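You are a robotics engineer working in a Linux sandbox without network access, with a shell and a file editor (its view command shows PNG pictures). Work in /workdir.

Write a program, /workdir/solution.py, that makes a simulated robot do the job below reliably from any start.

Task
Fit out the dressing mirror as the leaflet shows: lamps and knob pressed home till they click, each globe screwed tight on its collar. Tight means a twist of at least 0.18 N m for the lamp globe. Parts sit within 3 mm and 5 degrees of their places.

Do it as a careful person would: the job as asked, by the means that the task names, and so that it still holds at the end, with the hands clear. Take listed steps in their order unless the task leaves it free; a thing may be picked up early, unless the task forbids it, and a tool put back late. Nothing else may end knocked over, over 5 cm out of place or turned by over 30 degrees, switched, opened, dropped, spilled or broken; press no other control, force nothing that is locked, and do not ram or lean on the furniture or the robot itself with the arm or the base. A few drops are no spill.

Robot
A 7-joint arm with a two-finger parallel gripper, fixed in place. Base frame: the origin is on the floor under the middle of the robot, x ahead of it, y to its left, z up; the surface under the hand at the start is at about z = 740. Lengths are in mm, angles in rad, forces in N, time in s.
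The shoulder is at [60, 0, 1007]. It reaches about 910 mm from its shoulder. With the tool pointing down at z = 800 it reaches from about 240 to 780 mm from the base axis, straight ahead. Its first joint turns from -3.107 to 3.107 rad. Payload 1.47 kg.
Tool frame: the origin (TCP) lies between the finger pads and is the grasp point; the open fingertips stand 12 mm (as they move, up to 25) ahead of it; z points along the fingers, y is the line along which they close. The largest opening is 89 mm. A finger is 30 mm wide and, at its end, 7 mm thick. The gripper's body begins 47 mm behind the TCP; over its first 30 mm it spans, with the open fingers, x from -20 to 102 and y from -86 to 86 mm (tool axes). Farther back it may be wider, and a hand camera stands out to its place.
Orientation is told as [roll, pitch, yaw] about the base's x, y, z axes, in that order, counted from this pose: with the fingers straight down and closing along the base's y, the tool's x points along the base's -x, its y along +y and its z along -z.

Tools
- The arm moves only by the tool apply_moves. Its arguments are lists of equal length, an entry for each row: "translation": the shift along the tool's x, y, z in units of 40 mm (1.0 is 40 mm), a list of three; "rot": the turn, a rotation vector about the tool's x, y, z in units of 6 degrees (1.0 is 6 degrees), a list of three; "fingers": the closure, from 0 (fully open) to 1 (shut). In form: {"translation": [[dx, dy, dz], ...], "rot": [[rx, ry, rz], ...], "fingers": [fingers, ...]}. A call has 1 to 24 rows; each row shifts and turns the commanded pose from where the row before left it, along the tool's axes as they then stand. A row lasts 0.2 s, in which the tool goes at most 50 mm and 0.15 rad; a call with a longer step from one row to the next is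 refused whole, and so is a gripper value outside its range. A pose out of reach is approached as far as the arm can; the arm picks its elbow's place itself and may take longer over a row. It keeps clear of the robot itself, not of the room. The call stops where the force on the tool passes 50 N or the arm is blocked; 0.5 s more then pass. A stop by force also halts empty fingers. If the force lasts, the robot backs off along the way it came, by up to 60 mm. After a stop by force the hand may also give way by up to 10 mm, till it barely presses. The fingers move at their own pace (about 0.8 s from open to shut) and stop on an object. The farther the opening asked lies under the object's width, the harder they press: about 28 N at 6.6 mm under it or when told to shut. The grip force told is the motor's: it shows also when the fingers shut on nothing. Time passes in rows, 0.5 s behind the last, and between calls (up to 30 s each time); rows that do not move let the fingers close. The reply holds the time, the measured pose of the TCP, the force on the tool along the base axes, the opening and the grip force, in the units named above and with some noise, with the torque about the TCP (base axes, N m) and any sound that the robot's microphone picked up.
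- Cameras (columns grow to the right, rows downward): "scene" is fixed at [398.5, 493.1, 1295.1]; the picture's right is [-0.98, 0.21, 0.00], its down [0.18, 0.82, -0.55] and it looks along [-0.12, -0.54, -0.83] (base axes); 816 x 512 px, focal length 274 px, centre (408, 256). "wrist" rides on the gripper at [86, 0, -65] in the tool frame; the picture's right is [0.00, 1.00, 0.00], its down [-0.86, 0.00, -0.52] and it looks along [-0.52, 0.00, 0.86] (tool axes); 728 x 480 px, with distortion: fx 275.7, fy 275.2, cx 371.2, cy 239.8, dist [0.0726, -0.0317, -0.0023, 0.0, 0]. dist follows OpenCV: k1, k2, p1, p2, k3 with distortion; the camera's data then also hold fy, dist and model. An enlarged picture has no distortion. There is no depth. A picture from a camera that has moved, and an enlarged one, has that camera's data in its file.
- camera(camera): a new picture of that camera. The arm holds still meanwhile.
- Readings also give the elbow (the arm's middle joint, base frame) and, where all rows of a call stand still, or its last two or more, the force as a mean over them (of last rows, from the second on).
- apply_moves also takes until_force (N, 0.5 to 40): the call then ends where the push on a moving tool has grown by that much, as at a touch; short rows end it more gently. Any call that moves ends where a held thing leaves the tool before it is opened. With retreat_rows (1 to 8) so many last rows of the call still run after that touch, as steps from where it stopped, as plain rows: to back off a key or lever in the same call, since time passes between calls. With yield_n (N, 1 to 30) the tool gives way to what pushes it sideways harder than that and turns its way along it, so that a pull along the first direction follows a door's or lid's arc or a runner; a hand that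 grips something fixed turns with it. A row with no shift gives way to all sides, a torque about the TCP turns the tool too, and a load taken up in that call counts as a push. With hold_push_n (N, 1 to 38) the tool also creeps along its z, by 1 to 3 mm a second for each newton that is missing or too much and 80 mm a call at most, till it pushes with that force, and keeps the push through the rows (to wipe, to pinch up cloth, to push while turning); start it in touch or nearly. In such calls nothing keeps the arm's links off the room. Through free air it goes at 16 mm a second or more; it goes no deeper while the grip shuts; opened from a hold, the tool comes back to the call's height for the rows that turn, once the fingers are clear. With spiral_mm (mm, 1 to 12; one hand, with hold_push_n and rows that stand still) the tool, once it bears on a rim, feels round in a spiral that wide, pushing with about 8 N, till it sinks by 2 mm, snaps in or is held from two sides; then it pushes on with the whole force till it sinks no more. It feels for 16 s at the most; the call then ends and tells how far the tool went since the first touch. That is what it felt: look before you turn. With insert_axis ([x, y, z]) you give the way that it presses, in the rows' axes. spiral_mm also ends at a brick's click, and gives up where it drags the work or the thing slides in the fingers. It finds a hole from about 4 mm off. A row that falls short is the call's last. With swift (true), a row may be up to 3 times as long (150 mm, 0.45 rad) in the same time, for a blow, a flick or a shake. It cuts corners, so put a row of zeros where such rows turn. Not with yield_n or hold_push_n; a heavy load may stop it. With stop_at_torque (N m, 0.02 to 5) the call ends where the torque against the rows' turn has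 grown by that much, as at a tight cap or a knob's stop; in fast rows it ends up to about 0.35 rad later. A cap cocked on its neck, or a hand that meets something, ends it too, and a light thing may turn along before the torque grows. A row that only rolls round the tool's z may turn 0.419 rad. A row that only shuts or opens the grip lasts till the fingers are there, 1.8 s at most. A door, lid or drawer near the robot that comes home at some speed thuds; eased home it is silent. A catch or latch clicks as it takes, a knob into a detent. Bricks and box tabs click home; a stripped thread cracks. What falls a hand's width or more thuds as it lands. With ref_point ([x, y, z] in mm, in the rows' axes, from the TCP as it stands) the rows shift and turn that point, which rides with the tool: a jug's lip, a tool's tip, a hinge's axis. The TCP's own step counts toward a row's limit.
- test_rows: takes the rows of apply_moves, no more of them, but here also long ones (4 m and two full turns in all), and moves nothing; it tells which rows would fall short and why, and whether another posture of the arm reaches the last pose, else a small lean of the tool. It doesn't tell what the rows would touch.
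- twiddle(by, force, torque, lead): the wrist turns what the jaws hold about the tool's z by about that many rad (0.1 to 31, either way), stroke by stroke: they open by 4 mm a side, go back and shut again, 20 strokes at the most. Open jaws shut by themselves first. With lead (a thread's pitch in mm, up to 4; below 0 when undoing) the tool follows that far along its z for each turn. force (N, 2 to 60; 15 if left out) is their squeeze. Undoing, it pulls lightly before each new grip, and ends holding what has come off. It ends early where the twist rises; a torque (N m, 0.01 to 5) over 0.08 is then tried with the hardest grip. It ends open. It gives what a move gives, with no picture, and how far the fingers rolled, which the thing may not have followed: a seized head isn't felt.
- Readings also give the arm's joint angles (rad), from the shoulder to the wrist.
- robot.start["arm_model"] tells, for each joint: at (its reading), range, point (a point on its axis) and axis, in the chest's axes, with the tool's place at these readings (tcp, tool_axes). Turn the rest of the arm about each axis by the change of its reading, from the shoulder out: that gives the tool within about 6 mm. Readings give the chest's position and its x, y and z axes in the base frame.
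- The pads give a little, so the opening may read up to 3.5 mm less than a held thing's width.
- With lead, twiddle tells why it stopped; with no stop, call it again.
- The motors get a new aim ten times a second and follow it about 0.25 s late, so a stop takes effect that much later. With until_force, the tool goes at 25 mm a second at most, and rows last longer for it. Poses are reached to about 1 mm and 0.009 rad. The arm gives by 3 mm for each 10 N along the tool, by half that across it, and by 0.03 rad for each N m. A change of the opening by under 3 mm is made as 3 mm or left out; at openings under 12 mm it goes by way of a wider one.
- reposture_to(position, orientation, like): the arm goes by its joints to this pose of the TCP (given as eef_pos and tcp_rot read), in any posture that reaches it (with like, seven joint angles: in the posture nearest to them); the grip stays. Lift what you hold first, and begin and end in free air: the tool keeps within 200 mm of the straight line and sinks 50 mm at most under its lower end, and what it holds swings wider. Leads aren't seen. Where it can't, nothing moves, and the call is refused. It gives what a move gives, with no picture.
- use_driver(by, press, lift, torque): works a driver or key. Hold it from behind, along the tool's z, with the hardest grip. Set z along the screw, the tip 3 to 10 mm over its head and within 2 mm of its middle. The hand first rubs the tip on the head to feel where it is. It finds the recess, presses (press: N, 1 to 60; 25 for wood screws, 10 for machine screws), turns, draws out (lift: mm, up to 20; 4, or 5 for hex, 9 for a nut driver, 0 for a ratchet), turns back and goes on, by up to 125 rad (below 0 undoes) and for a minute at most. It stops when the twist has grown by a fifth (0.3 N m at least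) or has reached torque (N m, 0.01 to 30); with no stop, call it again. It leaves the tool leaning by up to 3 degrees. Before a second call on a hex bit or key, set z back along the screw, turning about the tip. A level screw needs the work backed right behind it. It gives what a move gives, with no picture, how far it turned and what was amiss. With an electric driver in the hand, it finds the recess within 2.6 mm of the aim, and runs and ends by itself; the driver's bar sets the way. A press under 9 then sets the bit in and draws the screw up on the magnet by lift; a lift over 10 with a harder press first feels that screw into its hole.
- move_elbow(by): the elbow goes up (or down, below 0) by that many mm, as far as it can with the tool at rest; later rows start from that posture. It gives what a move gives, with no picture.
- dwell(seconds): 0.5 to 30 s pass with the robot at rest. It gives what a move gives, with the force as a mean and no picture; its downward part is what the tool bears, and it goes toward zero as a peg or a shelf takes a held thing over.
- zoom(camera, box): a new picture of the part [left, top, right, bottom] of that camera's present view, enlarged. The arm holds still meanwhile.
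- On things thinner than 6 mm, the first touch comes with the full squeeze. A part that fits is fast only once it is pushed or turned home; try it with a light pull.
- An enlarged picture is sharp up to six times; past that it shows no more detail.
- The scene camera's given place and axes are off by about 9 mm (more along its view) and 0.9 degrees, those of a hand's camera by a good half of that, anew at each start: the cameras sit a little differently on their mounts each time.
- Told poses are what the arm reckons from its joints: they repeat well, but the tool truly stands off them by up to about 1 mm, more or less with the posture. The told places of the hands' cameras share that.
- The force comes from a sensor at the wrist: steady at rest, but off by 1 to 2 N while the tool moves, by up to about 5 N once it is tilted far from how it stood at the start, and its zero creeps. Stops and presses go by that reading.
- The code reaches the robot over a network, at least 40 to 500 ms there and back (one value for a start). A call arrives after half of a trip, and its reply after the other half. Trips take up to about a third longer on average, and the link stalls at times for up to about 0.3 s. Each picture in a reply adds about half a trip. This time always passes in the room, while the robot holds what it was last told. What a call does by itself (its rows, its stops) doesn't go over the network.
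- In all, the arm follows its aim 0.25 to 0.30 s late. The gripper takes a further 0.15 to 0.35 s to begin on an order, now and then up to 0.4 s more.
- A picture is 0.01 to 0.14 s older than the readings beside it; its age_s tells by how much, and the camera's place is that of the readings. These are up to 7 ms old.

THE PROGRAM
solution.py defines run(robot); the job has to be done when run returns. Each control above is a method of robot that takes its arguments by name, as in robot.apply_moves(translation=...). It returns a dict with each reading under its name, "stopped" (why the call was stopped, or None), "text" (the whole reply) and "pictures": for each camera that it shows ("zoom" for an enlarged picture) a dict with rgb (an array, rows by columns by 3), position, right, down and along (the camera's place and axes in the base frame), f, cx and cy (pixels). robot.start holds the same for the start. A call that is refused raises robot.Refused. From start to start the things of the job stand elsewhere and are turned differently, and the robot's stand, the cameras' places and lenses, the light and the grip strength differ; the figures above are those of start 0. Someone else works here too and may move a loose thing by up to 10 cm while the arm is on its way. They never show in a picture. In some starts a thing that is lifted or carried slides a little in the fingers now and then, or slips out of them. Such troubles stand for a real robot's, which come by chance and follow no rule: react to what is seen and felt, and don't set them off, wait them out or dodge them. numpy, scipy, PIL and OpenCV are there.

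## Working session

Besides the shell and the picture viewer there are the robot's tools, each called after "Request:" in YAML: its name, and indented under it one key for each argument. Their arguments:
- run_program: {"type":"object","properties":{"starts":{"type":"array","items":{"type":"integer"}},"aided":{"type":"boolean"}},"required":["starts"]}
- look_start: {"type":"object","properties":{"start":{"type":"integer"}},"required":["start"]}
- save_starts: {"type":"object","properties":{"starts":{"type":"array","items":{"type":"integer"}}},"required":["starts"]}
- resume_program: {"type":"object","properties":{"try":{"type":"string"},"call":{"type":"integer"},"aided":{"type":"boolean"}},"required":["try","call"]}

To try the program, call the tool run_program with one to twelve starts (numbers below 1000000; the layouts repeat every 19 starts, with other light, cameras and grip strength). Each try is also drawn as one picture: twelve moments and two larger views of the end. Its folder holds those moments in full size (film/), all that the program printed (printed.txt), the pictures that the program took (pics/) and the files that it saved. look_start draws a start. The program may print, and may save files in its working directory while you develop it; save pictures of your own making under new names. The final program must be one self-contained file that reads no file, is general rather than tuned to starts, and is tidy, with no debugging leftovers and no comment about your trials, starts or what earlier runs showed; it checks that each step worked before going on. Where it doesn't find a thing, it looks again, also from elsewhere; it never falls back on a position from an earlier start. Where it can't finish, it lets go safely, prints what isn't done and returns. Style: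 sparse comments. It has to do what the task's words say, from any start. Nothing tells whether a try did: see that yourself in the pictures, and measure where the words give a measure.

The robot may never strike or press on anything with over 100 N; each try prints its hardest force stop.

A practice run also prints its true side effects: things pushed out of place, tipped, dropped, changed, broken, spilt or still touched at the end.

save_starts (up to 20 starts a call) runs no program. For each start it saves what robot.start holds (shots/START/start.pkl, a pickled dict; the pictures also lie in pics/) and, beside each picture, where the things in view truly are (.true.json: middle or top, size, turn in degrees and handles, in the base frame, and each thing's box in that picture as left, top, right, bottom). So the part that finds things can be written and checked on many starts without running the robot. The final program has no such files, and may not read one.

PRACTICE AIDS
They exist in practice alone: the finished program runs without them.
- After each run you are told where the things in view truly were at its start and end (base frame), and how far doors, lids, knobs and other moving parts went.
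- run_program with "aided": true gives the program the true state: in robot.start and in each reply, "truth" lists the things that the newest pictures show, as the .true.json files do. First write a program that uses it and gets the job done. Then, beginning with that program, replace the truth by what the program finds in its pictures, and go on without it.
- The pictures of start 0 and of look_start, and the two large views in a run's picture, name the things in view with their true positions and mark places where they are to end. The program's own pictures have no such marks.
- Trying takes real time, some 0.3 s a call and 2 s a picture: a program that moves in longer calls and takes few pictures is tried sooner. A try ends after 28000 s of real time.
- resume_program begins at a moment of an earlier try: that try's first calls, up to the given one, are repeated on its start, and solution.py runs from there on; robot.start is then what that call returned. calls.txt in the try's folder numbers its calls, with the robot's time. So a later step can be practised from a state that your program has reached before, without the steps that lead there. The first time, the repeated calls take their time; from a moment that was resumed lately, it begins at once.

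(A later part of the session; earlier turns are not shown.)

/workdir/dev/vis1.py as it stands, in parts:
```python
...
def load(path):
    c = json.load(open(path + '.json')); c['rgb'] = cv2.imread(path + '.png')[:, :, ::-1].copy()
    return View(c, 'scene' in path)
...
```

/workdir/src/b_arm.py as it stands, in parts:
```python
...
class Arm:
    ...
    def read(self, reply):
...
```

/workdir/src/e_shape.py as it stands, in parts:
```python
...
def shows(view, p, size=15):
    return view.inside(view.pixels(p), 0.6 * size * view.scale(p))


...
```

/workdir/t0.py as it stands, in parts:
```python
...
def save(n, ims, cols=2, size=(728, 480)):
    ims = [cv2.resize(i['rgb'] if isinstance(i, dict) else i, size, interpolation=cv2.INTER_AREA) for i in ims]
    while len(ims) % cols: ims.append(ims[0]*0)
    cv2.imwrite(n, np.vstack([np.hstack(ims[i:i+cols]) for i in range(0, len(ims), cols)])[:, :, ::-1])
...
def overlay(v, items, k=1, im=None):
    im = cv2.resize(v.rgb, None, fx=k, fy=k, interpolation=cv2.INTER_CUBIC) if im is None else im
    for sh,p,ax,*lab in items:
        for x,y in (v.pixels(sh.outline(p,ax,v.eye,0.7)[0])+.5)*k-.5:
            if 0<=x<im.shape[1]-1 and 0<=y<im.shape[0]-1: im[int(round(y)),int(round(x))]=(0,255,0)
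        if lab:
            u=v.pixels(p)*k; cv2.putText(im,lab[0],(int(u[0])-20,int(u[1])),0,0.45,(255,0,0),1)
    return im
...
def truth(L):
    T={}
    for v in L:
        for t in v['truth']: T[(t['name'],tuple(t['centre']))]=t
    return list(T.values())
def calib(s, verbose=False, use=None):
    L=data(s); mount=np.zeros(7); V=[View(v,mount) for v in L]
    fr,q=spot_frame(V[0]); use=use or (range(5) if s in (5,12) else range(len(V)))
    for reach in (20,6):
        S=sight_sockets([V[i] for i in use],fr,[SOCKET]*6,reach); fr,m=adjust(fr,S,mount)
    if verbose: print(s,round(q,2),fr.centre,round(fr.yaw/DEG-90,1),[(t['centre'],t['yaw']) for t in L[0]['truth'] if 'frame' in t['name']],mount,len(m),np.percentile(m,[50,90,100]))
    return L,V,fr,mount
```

```bash
cd /workdir; cat > t5.py <<'E'
exec(open('t0.py').read())
s=int(sys.argv[1]); L,V,fr,mount=calib(s); P=pickle.load(open(f'my/parts{s}.pkl','rb'))
idx=[int(a) for a in sys.argv[2:]] or range(8,len(V))
ims=[overlay(V[i],[(SHAPES[k],p,a,'%s%.2f'%(k[0],sc)) for k,p,a,sc in P if shows(V[i],p)]) for i in idx]
save('my/o.png',ims,2 if len(ims)<=6 else 3,(728,480) if len(ims)<=6 else (582,384))
for t in truth(L): print(t['name'],t['centre'],t['tilt'])
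E
python3 t5.py 2 | grep globe
```

```text
lamp globe [500.0, 175.0, 773.0] 0
lamp globe [681.0, 255.0, 773.0] 0
lamp globe [568.0, 267.0, 773.0] 0
lamp globe [655.0, 179.0, 773.0] 0
```

View /workdir/my/o.png

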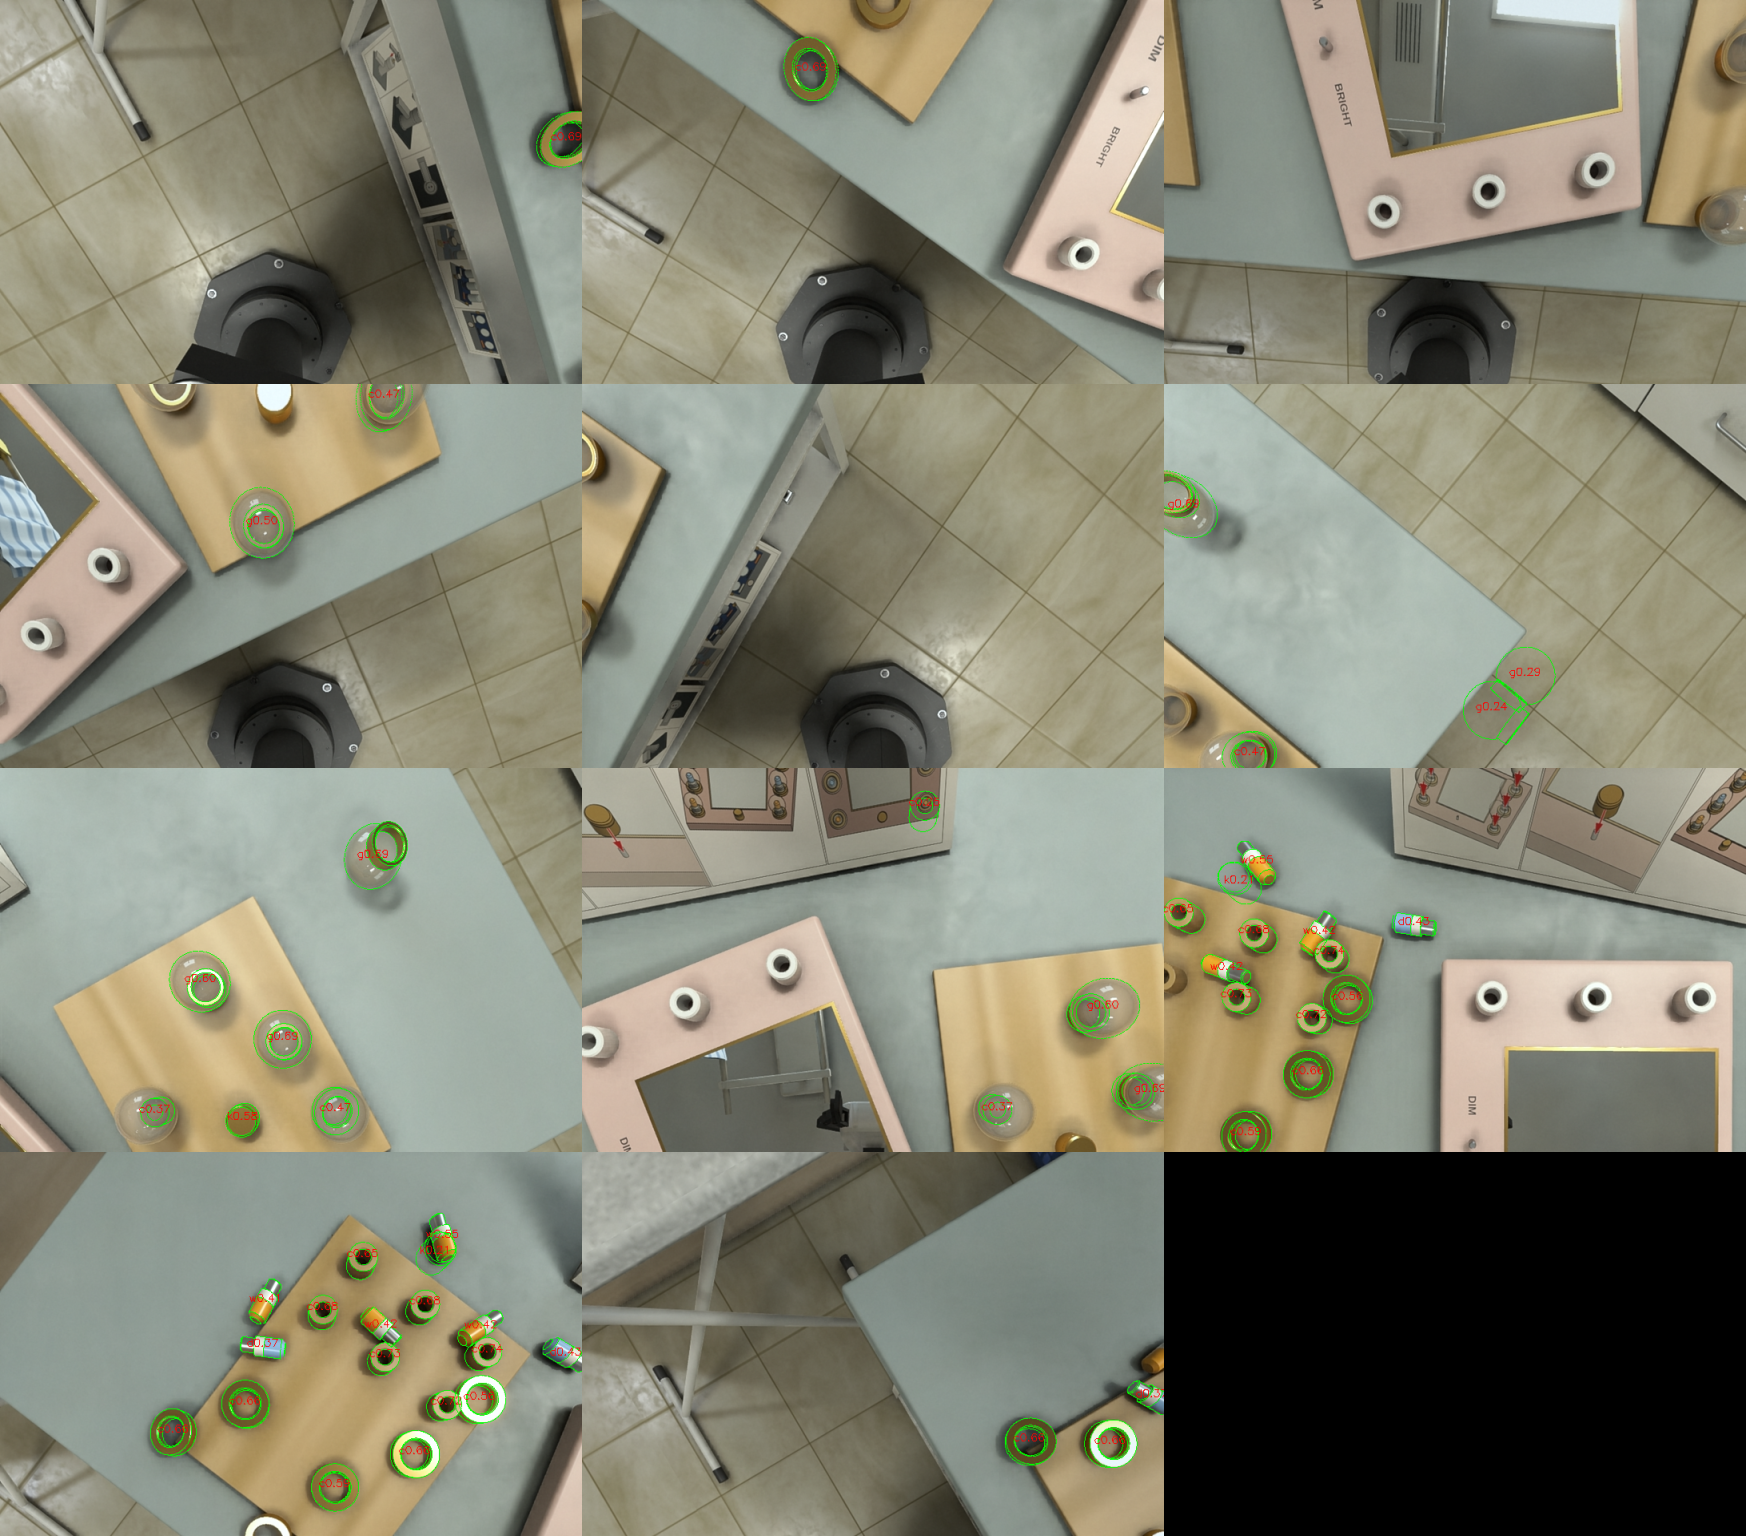

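```bash
cd /workdir; ls runs/016_start0 runs/017_start0; for r in 013 014 015 016 017; do echo "== $r"; cut -c1-260 runs/${r}_start0/printed.txt | tail -14; done; tail -25 runs/016_start0/calls.txt | cut -c1-200
```

```text
runs/016_start0:
calls.txt
film
film.png
o.png
pics
printed.txt
solution.py
views.pkl

runs/017_start0:
calls.txt
film
film.png
o.png
pics
printed.txt
solution.py
views.pkl
== 013
jump p [435.5 267.9 815.7] ep [ 0.   0.4 -0.3] F [-0.1, 0.1, 0.1] T [-0.03, -0.02, 0.03] w 88.3 0.1  
line p [435.3 268.3 866.4] ep [-0.2  0.4  0.7] F [0.1, 0.2, 0.3] T [-0.03, 0.0, 0.03] w 88.7 0.1  
jump p [495.8 280.  865.6] ep [ 0.3  0.5 -0.4] F [-0.3, 0.3, 0.0] T [-0.04, -0.04, -0.01] w 88.3 0.1  
grip p [495.6 279.9 865.7]  F [-0.1, 0.2, 0.2] T [-0.04, -0.02, 0.0] w 27.6 0.1  ['mean force: [-0.18, 0.17, 0.17]']
line p [495.8 279.9 816.9] ep [ 0.3  0.4 -0.1] F [-0.1, 0.4, 0.1] T [-0.07, 0.0, 0.0] w 27.6 0.0  
grip p [495.4 279.8 816.6]  F [-0.2, 0.4, 0.4] T [-0.07, -0.03, 0.0] w 15.5 27.9  ['mean force: [-0.19, 0.34, 0.23]']
pull p [495.9 279.2 827.2] ep [ 0.5 -0.6  0.6] F [0.0, 0.2, 0.1] T [-0.03, 0.01, 0.0] w 15.5 28.0  
push p [495.7 279.4 816.7] ep [-0.2  0.2 19.5] F [-0.3, 0.1, 1.1] T [-0.07, 0.03, 0.0] w 15.5 28.3 stopped in row 15: TOUCH;  
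pull p [495.3 279.6 826.3] ep [-0.4  0.2 -0.4] F [-0.3, 0.3, 0.1] T [-0.05, -0.04, 0.0] w 15.5 27.9  
push p [495.6 279.5 816.8] ep [ 0.3 -0.1 26.5] F [-2.0, -1.0, 5.5] T [-0.1, 0.05, -0.01] w 15.5 28.2  
pull p [495.1 279.4 824.5] ep [-0.5 -0.1 -2.3] F [-0.1, 0.3, 0.1] T [-0.05, -0.02, 0.0] w 15.5 27.8  
== 014
grip p [575.5 278.8 886.1]  F [0.3, 0.3, 0.2] T [-0.04, 0.05, 0.0] w 0.0 22.7  ['mean force: [0.14, 0.22, 0.23]']
line p [575.7 279.7 850.4] ep [0.1 0.5 0.2] F [0.1, 0.1, 0.2] T [-0.01, 0.02, 0.0] w 0.0 22.9  
touch p [576.  279.7 836.3] ep [0.4 0.5 6.1] F [-0.2, 0.2, 0.9] T [-0.02, -0.02, 0.0] w 0.0 22.0 stopped in row 9: TOUCH;  
grip p [576.5 279.6 836.3]  F [-0.7, 0.3, 4.5] T [-0.02, 0.04, 0.0] w 0.0 21.7  ['mean force: [-0.72, 0.13, 3.75]']
grip p [576.5 279.9 836.2]  F [-1.0, -0.5, 7.5] T [-0.02, 0.04, 0.0] w 0.0 22.2  ['mean force: [-1.11, -0.31, 7.08]']
grip p [577.  280.2 836.3]  F [-2.8, -1.6, 12.0] T [-0.05, 0.15, 0.0] w 0.0 21.6  ['mean force: [-2.65, -1.23, 11.39]']
grip p [577.3 280.3 836.2]  F [-3.4, -1.4, 15.6] T [-0.08, 0.13, 0.0] w 0.0 22.1  ['mean force: [-3.32, -1.54, 14.86]']
   KEY heard snap
grip p [576.2 279.6 835.1]  F [-11.0, -5.0, 24.0] T [-0.16, 0.31, 0.02] w 0.0 21.8  ['mean force: [-9.85, -4.85, 22.83]', 'heard: snap']
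line p [575.7 279.1 868.2] ep [ -0.5  -0.5 -16.9] F [0.1, -0.1, 0.2] T [0.01, 0.02, 0.0] w 0.0 22.2  
grip p [575.8 279.2 868.6]  F [0.0, 0.3, -0.1] T [-0.04, 0.01, 0.0] w 27.9 0.1  ['mean force: [-0.08, 0.04, 0.05]']
line p [575.8 278.8 816.5] ep [ 0.2 -0.4 -0.5] F [0.4, 0.1, -0.1] T [-0.02, 0.06, 0.0] w 27.9 0.0  
grip p [575.6 279.5 816.6]  F [0.2, 1.4, 0.5] T [0.07, 0.08, 0.0] w 16.1 28.1  ['mean force: [0.27, 0.7, 0.2]']
pull p [575.6 279.5 816.6] ep [  0.   0. -10.] F [0.2, 0.8, 0.3] T [0.01, 0.09, 0.0] w 16.1 28.1 stopped in row 3: TOUCH;  
== 015
jump p [504.4 -57.8 873.4] ep [ 0.   1.  -0.1] F [0.0, 0.1, 0.3] T [-0.01, 0.0, 0.0] w 50.5 0.0  
grip p [504.2 -58.7 873.1]  F [-0.1, 0.4, 0.5] T [-0.06, -0.02, 0.0] w 60.5 0.1  ['mean force: [0.08, 0.22, 0.24]']
line p [504.3 -58.5 788.4] ep [-0.1  0.3 -0.1] F [0.1, 0.4, 0.4] T [-0.07, 0.02, 0.0] w 60.5 0.1  
grip p [504.1 -59.  788.8]  F [-0.2, 0.4, 0.7] T [-0.02, -0.01, 0.01] w 47.1 17.5  ['mean force: [-0.32, 0.33, 0.46]']
line p [504.1 -59.1 883.6] ep [-0.3 -0.3  0.1] F [0.1, 0.4, 0.1] T [-0.06, 0.0, -0.01] w 47.1 16.8  
jump p [575.2 280.4 861.7] ep [-0.4  1.2  0.2] F [0.1, 0.0, -0.1] T [0.0, 0.0, 0.0] w 47.1 17.6  
line p [575.9 279.6 830.5] ep [ 0.3  0.4 -0. ] F [0.1, 0.5, 0.2] T [-0.07, 0.03, 0.0] w 47.1 17.5  
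down p [575.  278.9 822.7] ep [-0.6 -0.3 10.2] F [0.0, 0.5, -3.4] T [-0.07, -0.02, 0.0] w 47.1 17.9 stopped in row 5: TOUCH;  
grip p [575.5 279.3 823. ]  F [-2.3, -1.1, 4.0] T [0.03, -0.02, 0.0] w 47.1 18.3  ['mean force: [-1.54, -0.61, 2.93]']
turn p [574.9 279.4 822.6]  F [-3.9, -0.5, 4.8] T [-0.11, 0.02, 0.03] w 47.1 17.6  
turn p [575.  279.8 822.6]  F [-2.8, 0.0, 3.1] T [-0.04, -0.01, 0.04] w 47.1 17.4  
turn p [575.3 280.1 822.4]  F [-2.5, 1.2, 4.5] T [-0.04, 0.06, 0.03] w 47.1 17.7  
turn p [575.6 280.2 822.2]  F [-1.0, 2.1, 3.8] T [-0.02, 0.03, 0.03] w 47.1 17.9  
turn p [576.1 280.1 822. ]  F [-1.0, 1.9, 3.5] T [-0.01, 0.04, 0.03] w 47.1 17.1  
== 016
line p [575.4 279.5 878.7] ep [0.5 0.3 0.6] F [-0.1, 0.6, -0.2] T [-0.09, -0.01, 0.0] w 57.7 0.1  
jump p [ 508.3 -119.7  878. ] ep [ 0.3 -0.1  0. ] F [0.0, 0.6, -0.1] T [-0.09, 0.0, 0.0] w 57.7 0.1  
grip p [ 508.2 -119.5  878. ]  F [0.3, 0.5, -0.1] T [-0.08, 0.04, 0.0] w 38.1 0.1  ['mean force: [0.11, 0.54, -0.04]']
line p [ 507.7 -119.4  808.3] ep [-0.3  0.2  0.3] F [0.2, 0.4, -0.1] T [-0.06, 0.03, 0.0] w 38.1 0.0  
line p [ 508.2 -119.7  777.9] ep [ 0.2 -0.1  0.1] F [0.1, 0.2, 0.1] T [-0.03, 0.0, -0.01] w 37.5 0.0  
grip p [ 507.8 -119.8  778.2]  F [0.1, 0.4, 0.3] T [-0.04, 0.01, 0.0] w 25.7 27.5  ['mean force: [-0.11, 0.3, 0.21]']
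line p [ 507.7 -119.5  878.2] ep [-0.3  0.1  0.2] F [0.0, 0.1, -0.2] T [-0.01, -0.02, 0.0] w 25.7 28.0  
jump p [483.  163.1 878.1] ep [ 0.5 -1.4  0.3] F [-0.1, 0.5, -0.5] T [-0.09, -0.02, 0.0] w 25.7 28.0  
line p [482.8 164.5 815.6] ep [ 0.3  0.  -0.2] F [0.2, 0.3, -0.3] T [-0.04, 0.02, 0.0] w 25.7 27.6  
down p [483.  164.6 810. ] ep [ 0.5  0.1 16.2] F [-0.6, 0.2, 1.2] T [-0.05, 0.0, -0.01] w 25.7 27.9 stopped in row 5: TOUCH;  
grip p [483.3 164.6 809.8]  F [-2.4, -0.5, 6.2] T [-0.1, 0.05, 0.0] w 25.7 28.1  ['mean force: [-2.29, -0.55, 5.7]']
grip p [485.5 164.5 808.3]  F [-0.4, -1.8, 10.7] T [-0.11, 0.02, 0.01] w 25.7 28.1  ['mean force: [-1.29, -1.54, 9.68]']
grip p [486.5 164.5 800.9]  F [-0.8, -1.8, 15.2] T [-0.07, 0.02, 0.01] w 25.7 28.3  ['mean force: [1.09, -1.35, 12.21]']
grip p [487.9 164.4 798.6]  F [-2.7, -3.6, 22.6] T [-0.09, 0.03, 0.03] w 25.7 28.3  ['mean force: [-2.8, -3.16, 21.45]']
== 017
   KEY strokes 5
twiddle 0.80 312.9 p [587.9 254.4 819.3]  F [0.0, 0.5, 0.2] T [-0.06, -0.02, -0.01] w 0.0 23.1 the grip shut on nothing ['mean force: [0.03, 0.27, 0.28]', 'fingers rolled: 2.304', 'strokes: 5', 'stopped: the grip shut on nothing']
[('lamp globe', [406.0, -33.0, 773.0], 178.0, 0, {}), ('lamp globe', [472.0, -307.0, 764.0], 74.0, 159, {}), ('lamp globe', [574.0, 291.0, 801.0], -61.0, 0, {}), ('lamp globe', [510.0, -183.0, 773.0], -88.0, 0, {})]
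line p [587.4 254.1 880. ] ep [-0.5 -0.3  0.7] F [0.0, 0.5, 0.4] T [-0.07, -0.01, -0.01] w 70.1 0.9  
jump p [ 508.2 -120.1  877.9] ep [ 0.2 -0.5 -0.1] F [-0.1, 0.6, 0.3] T [-0.09, -0.02, 0.0] w 69.8 0.1  
grip p [ 508.4 -119.3  878.1]  F [0.0, 0.3, 0.5] T [-0.04, -0.01, 0.0] w 37.5 0.1  ['mean force: [0.09, 0.23, 0.17]']
line p [ 507.6 -119.4  808.2] ep [-0.4  0.2  0.2] F [-0.2, 0.2, -0.2] T [-0.02, -0.03, 0.01] w 37.5 0.0  
line p [ 508.3 -119.6  777.8] ep [ 0.3  0.  -0. ] F [0.0, 0.2, -0.2] T [-0.03, -0.01, -0.01] w 37.5 0.1  
grip p [ 508.3 -119.7  778. ]  F [0.0, 0.1, 0.3] T [-0.03, -0.03, -0.01] w 25.7 27.7  ['mean force: [-0.03, 0.12, 0.16]']
line p [ 507.8 -119.1  878. ] ep [-0.2  0.5  0. ] F [0.0, 0.6, -0.5] T [-0.08, -0.01, -0.01] w 25.7 27.7  
jump p [481.4 163.5 877.8] ep [ 0.6 -0.9 -0. ] F [0.4, 0.2, 0.0] T [-0.03, 0.04, 0.0] w 25.7 27.6  
line p [480.4 164.3 815.2] ep [-0.4 -0.1 -0.6] F [0.1, 0.4, -0.1] T [-0.05, -0.01, 0.0] w 25.7 28.4  
down p [480.9 164.2 809.9] ep [ 0.1 -0.2 16.1] F [-0.3, 0.2, 0.4] T [-0.06, -0.02, 0.0] w 25.7 27.8 stopped in row 6: TOUCH;  
[]
94 215.1 s apply_moves
95 217.1 s apply_moves
96 219.1 s apply_moves
97 220.6 s apply_moves
98 220.9 s zoom
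99 221.4 s camera
100 221.9 s zoom
101 225.7 s reposture_to
102 227.4 s apply_moves
103 228.9 s apply_moves
104 229.2 s zoom
105 230.7 s apply_moves
106 232.2 s apply_moves
107 233.8 s apply_moves
108 234.1 s zoom
109 236.9 s reposture_to
110 239.2 s apply_moves
111 239.5 s zoom
112 241.5 s apply_moves
113 241.9 s zoom
114 244.1 s apply_moves
115 246.1 s apply_moves
116 248.2 s apply_moves
117 250.3 s apply_moves
118 250.6 s zoom
```

```bash
cd /workdir; tail -42 runs/016_start0/solution.py | cut -c1-240; echo ======; tail -32 runs/015_start0/solution.py | cut -c1-240; head -12 runs/016_start0/printed.txt | cut -c1-330
```

```text
    R = a.cR if R is None else R
    d = a.go(p, R, f, step, tag=tag, **kw)
    a.cp, a.cR = (np.array(p, float), R) if not d['stopped'] else (a.p, a.R)
    return d
def route(a, qa, qb, depth=0):
    P = np.array([a.k.fk(qa + (qb - qa) * t)[0] for t in np.linspace(0, 1, 13)])
    L = P[0] + np.linspace(0, 1, 13)[:, None] * (P[-1] - P[0])
    if depth > 2 or (P[:, 2].min() > L[:, 2].min() - 15 and np.linalg.norm(P - L, axis=1).max() < 120): return [qb]
    q = (qa + qb) / 2; R = a.k.fk(q)[1]; p = L[6] + 25 * UP
    for _ in range(30):
        p1, R1, X, W = a.k.fk(q); J = np.vstack([np.cross(W, p1 - X).T / 300, W.T * 0.3])
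        q = q + J.T @ np.linalg.solve(J @ J.T + 0.01 * np.eye(6), np.r_[(p - p1) / 300, 0.3 * rotvec(R @ R1.T)])
        q = np.clip(q, LIM[:, 0] + .1, LIM[:, 1] - .1)
    return route(a, qa, q, depth + 1) + route(a, q, qb, depth + 1)
def fly(a, p, R):
    Q, c = postures(np.array(p, float), R); q = Q[(c + 0.05 * ((Q - a.q)**2).sum(1)).argmin()]
    for m in route(a, a.q, q)[:-1]: a.jump(*a.k.fk(m)[:2], m)
    a.jump(p, R, q); a.cp, a.cR = np.array(p, float), R
S = np.array([[494.4,51.0,786],[574,50.5,786],[653.6,50,786],[495.5,279.5,786],[575.6,279.2,786],[655.5,278.5,786]])
def run(robot):
    a = Arm(robot); s = S[4]; a.cp, a.cR = a.p, a.R; a.f = clo(44)
    try: job(a, robot, s)
    finally: save('o.png', a.log, 3, (546, 360)); a.dump()
def job(a, robot, s):
    for i in range(3):
        q = a.q
        a.take(robot.twiddle(by=25, force=15, torque=0.24, lead=2)); a.show('twiddle %.1f' % a.d['clock']); print(q, a.q)
        if 'twist' in a.d['text']: break
    a.cp, a.cR = a.p, a.R
    a.grip(1)
    for i in range(4):
        a.take(robot.apply_moves(translation=[[0,0,0]]*6, rot=[[0,0,0.1]]*4 + [[0,0,0]]*2, fingers=[1]*6)); a.show('turn %.3f' % a.d['tcp_rot'][2])
        if abs(a.d['torque'][2]) > 0.26: break
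    a.cp, a.cR = a.p, a.R
    a.grip(clo(58)); line(a, a.p + 60*UP); a.shot(s + 10*UP, 3); a.scene(s + 10*UP, 6)
    c = np.array([508, -119.6, 748.]); R = hand(0.0); h = tip(26) + 5
    fly(a, c + 130*UP, R); a.grip(clo(38)); line(a, c + 60*UP); a.shot(c + 10*UP, 4); line(a, c + h*UP); a.grip(1); line(a, c + 130*UP); a.shot(a.p - 20*UP, 4)
    k = np.array([482.5, 164.5, 768.])
    fly(a, k + (h + 80)*UP, R); line(a, k + (h + 18)*UP); a.shot(k + 15*UP, 4)
    line(a, k + (h - 4)*UP, step=2, until_force=3, tag='down'); a.shot(k + 15*UP, 4)
    for f in (6, 12, 18, 24): a.grip(1, 6, hold_push_n=f)
    a.shot(k + 15*UP, 4)
======
    for _ in range(30):
        p1, R1, X, W = a.k.fk(q); J = np.vstack([np.cross(W, p1 - X).T / 300, W.T * 0.3])
        q = q + J.T @ np.linalg.solve(J @ J.T + 0.01 * np.eye(6), np.r_[(p - p1) / 300, 0.3 * rotvec(R @ R1.T)])
        q = np.clip(q, LIM[:, 0] + .1, LIM[:, 1] - .1)
    return route(a, qa, q, depth + 1) + route(a, q, qb, depth + 1)
def fly(a, p, R):
    Q, c = postures(np.array(p, float), R); q = Q[(c + 0.05 * ((Q - a.q)**2).sum(1)).argmin()]
    for m in route(a, a.q, q)[:-1]: a.jump(*a.k.fk(m)[:2], m)
    a.jump(p, R, q); a.cp, a.cR = np.array(p, float), R
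S = np.array([[494.4,51.0,786],[574,50.5,786],[653.6,50,786],[495.5,279.5,786],[575.6,279.2,786],[655.5,278.5,786]])
def run(robot):
    a = Arm(robot); s = S[4]; a.cp, a.cR = a.p, a.R; a.f = 1
    try: job(a, robot, s)
    finally: save('o.png', a.log, 3, (546, 360)); a.dump()
def job(a, robot, s):
    a.grip(clo(52)); line(a, a.p + 60*UP)
    R = hand(0.9); c = np.array([446.5, 454.5, 748.])
    fly(a, c + 100*UP, R)
    line(a, c + (tip(40) + 1.5)*UP); a.grip(1); line(a, c + 110*UP)
    R = hand(0.2); h = tip(40) + 1.5
    fly(a, s + (h + 35)*UP, R); line(a, s + (h + 4)*UP)
    line(a, s + (h - 22)*UP, step=4, until_force=5, tag='down')
    a.grip(clo(50)); line(a, s + 80*UP)
    c = np.array([504.4, -58.8, 773.5]); R = hand(0.0); h = tip(47) - 8
    fly(a, c + 100*UP, R); a.grip(clo(60)); line(a, c + h*UP); a.grip(clo(44)); a.shot(c - 10*UP, 2.5); line(a, c + 110*UP); a.shot(a.p - 25*UP, 2.5)
    R = hand(1.0); fly(a, s + (h + 25.5 + 35)*UP, R); a.shot(s + 30*UP, 2.5)
    line(a, s + (h + 25.5 + 4)*UP); a.shot(s + 10*UP, 2.5)
    line(a, s + (h + 25.5 - 14)*UP, step=2, until_force=3, tag='down'); a.shot(s + 10*UP, 2.5); a.scene(s, 6)
    a.grip(a.f, 5, hold_push_n=4)
    for i in range(5):
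        a.take(robot.apply_moves(translation=[[0,0,0]]*5, rot=[[0,0,1.2]]*5, fingers=[a.f]*5, hold_push_n=4, stop_at_torque=0.1)); a.show('turn')
    a.scene(s, 6)
   KEY 6.00 times; it has an f, cx and cy of its own 
   KEY fingers rolled 15.324
   KEY strokes 7
twiddle 206.6 p [575.6 280.1 818.6]  F [-0.1, 0.5, -0.2] T [-0.07, -0.01, -0.01] w 69.8 0.1 the twist at the wrist rose to the torque asked for ['mean force: [-0.18, 0.6, -0.07]', 'fingers rolled: 15.324', 'strokes: 7', 'stopped: the twist at the wrist rose to the torque asked for']
[ 0.93   0.618 -0.518  1.705  0.374  0.915  2.405] [ 0.698  0.581 -0.241  1.695  0.169  0.904  1.902]
grip p [575.4 280.  818.6]  F [-2.8, -0.9, 2.0] T [-0.04, -0.11, 0.11] w 47.1 27.4  ['mean force: [-0.14, 0.46, 0.4]']
turn 1.592 p [575.3 280.1 818.2]  F [1.3, 1.3, -0.1] T [-0.2, 0.6, 0.16] w 46.8 26.8  ['mean force: [0.17, 0.48, 0.38]']
turn 1.546 p [575.2 280.  818.1]  F [-0.7, -0.1, 0.0] T [0.1, -0.56, 0.14] w 46.8 27.3  ['mean force: [0.09, 0.45, 0.09]']
turn 1.510 p [575.1 279.7 818.1]  F [-3.0, -0.6, 0.2] T [0.0, -0.42, 0.17] w 46.5 26.4  ['mean force: [-3.33, -0.69, 0.42]']
turn 1.468 p [574.8 279.2 818. ]  F [-5.6, -2.0, -0.1] T [-0.06, -0.23, 0.24] w 45.9 25.0  ['mean force: [-3.62, -1.3, 0.02]']
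grip p [574.9 279.2 818.1]  F [0.0, 0.4, 0.0] T [-0.06, 0.01, -0.01] w 57.7 0.0  ['mean force: [-0.41, 0.33, -0.37]']
line p [575.4 279.5 878.7] ep [0.5 0.3 0.6] F [-0.1, 0.6, -0.2] T [-0.09, -0.01, 0.0] w 57.7 0.1  
```

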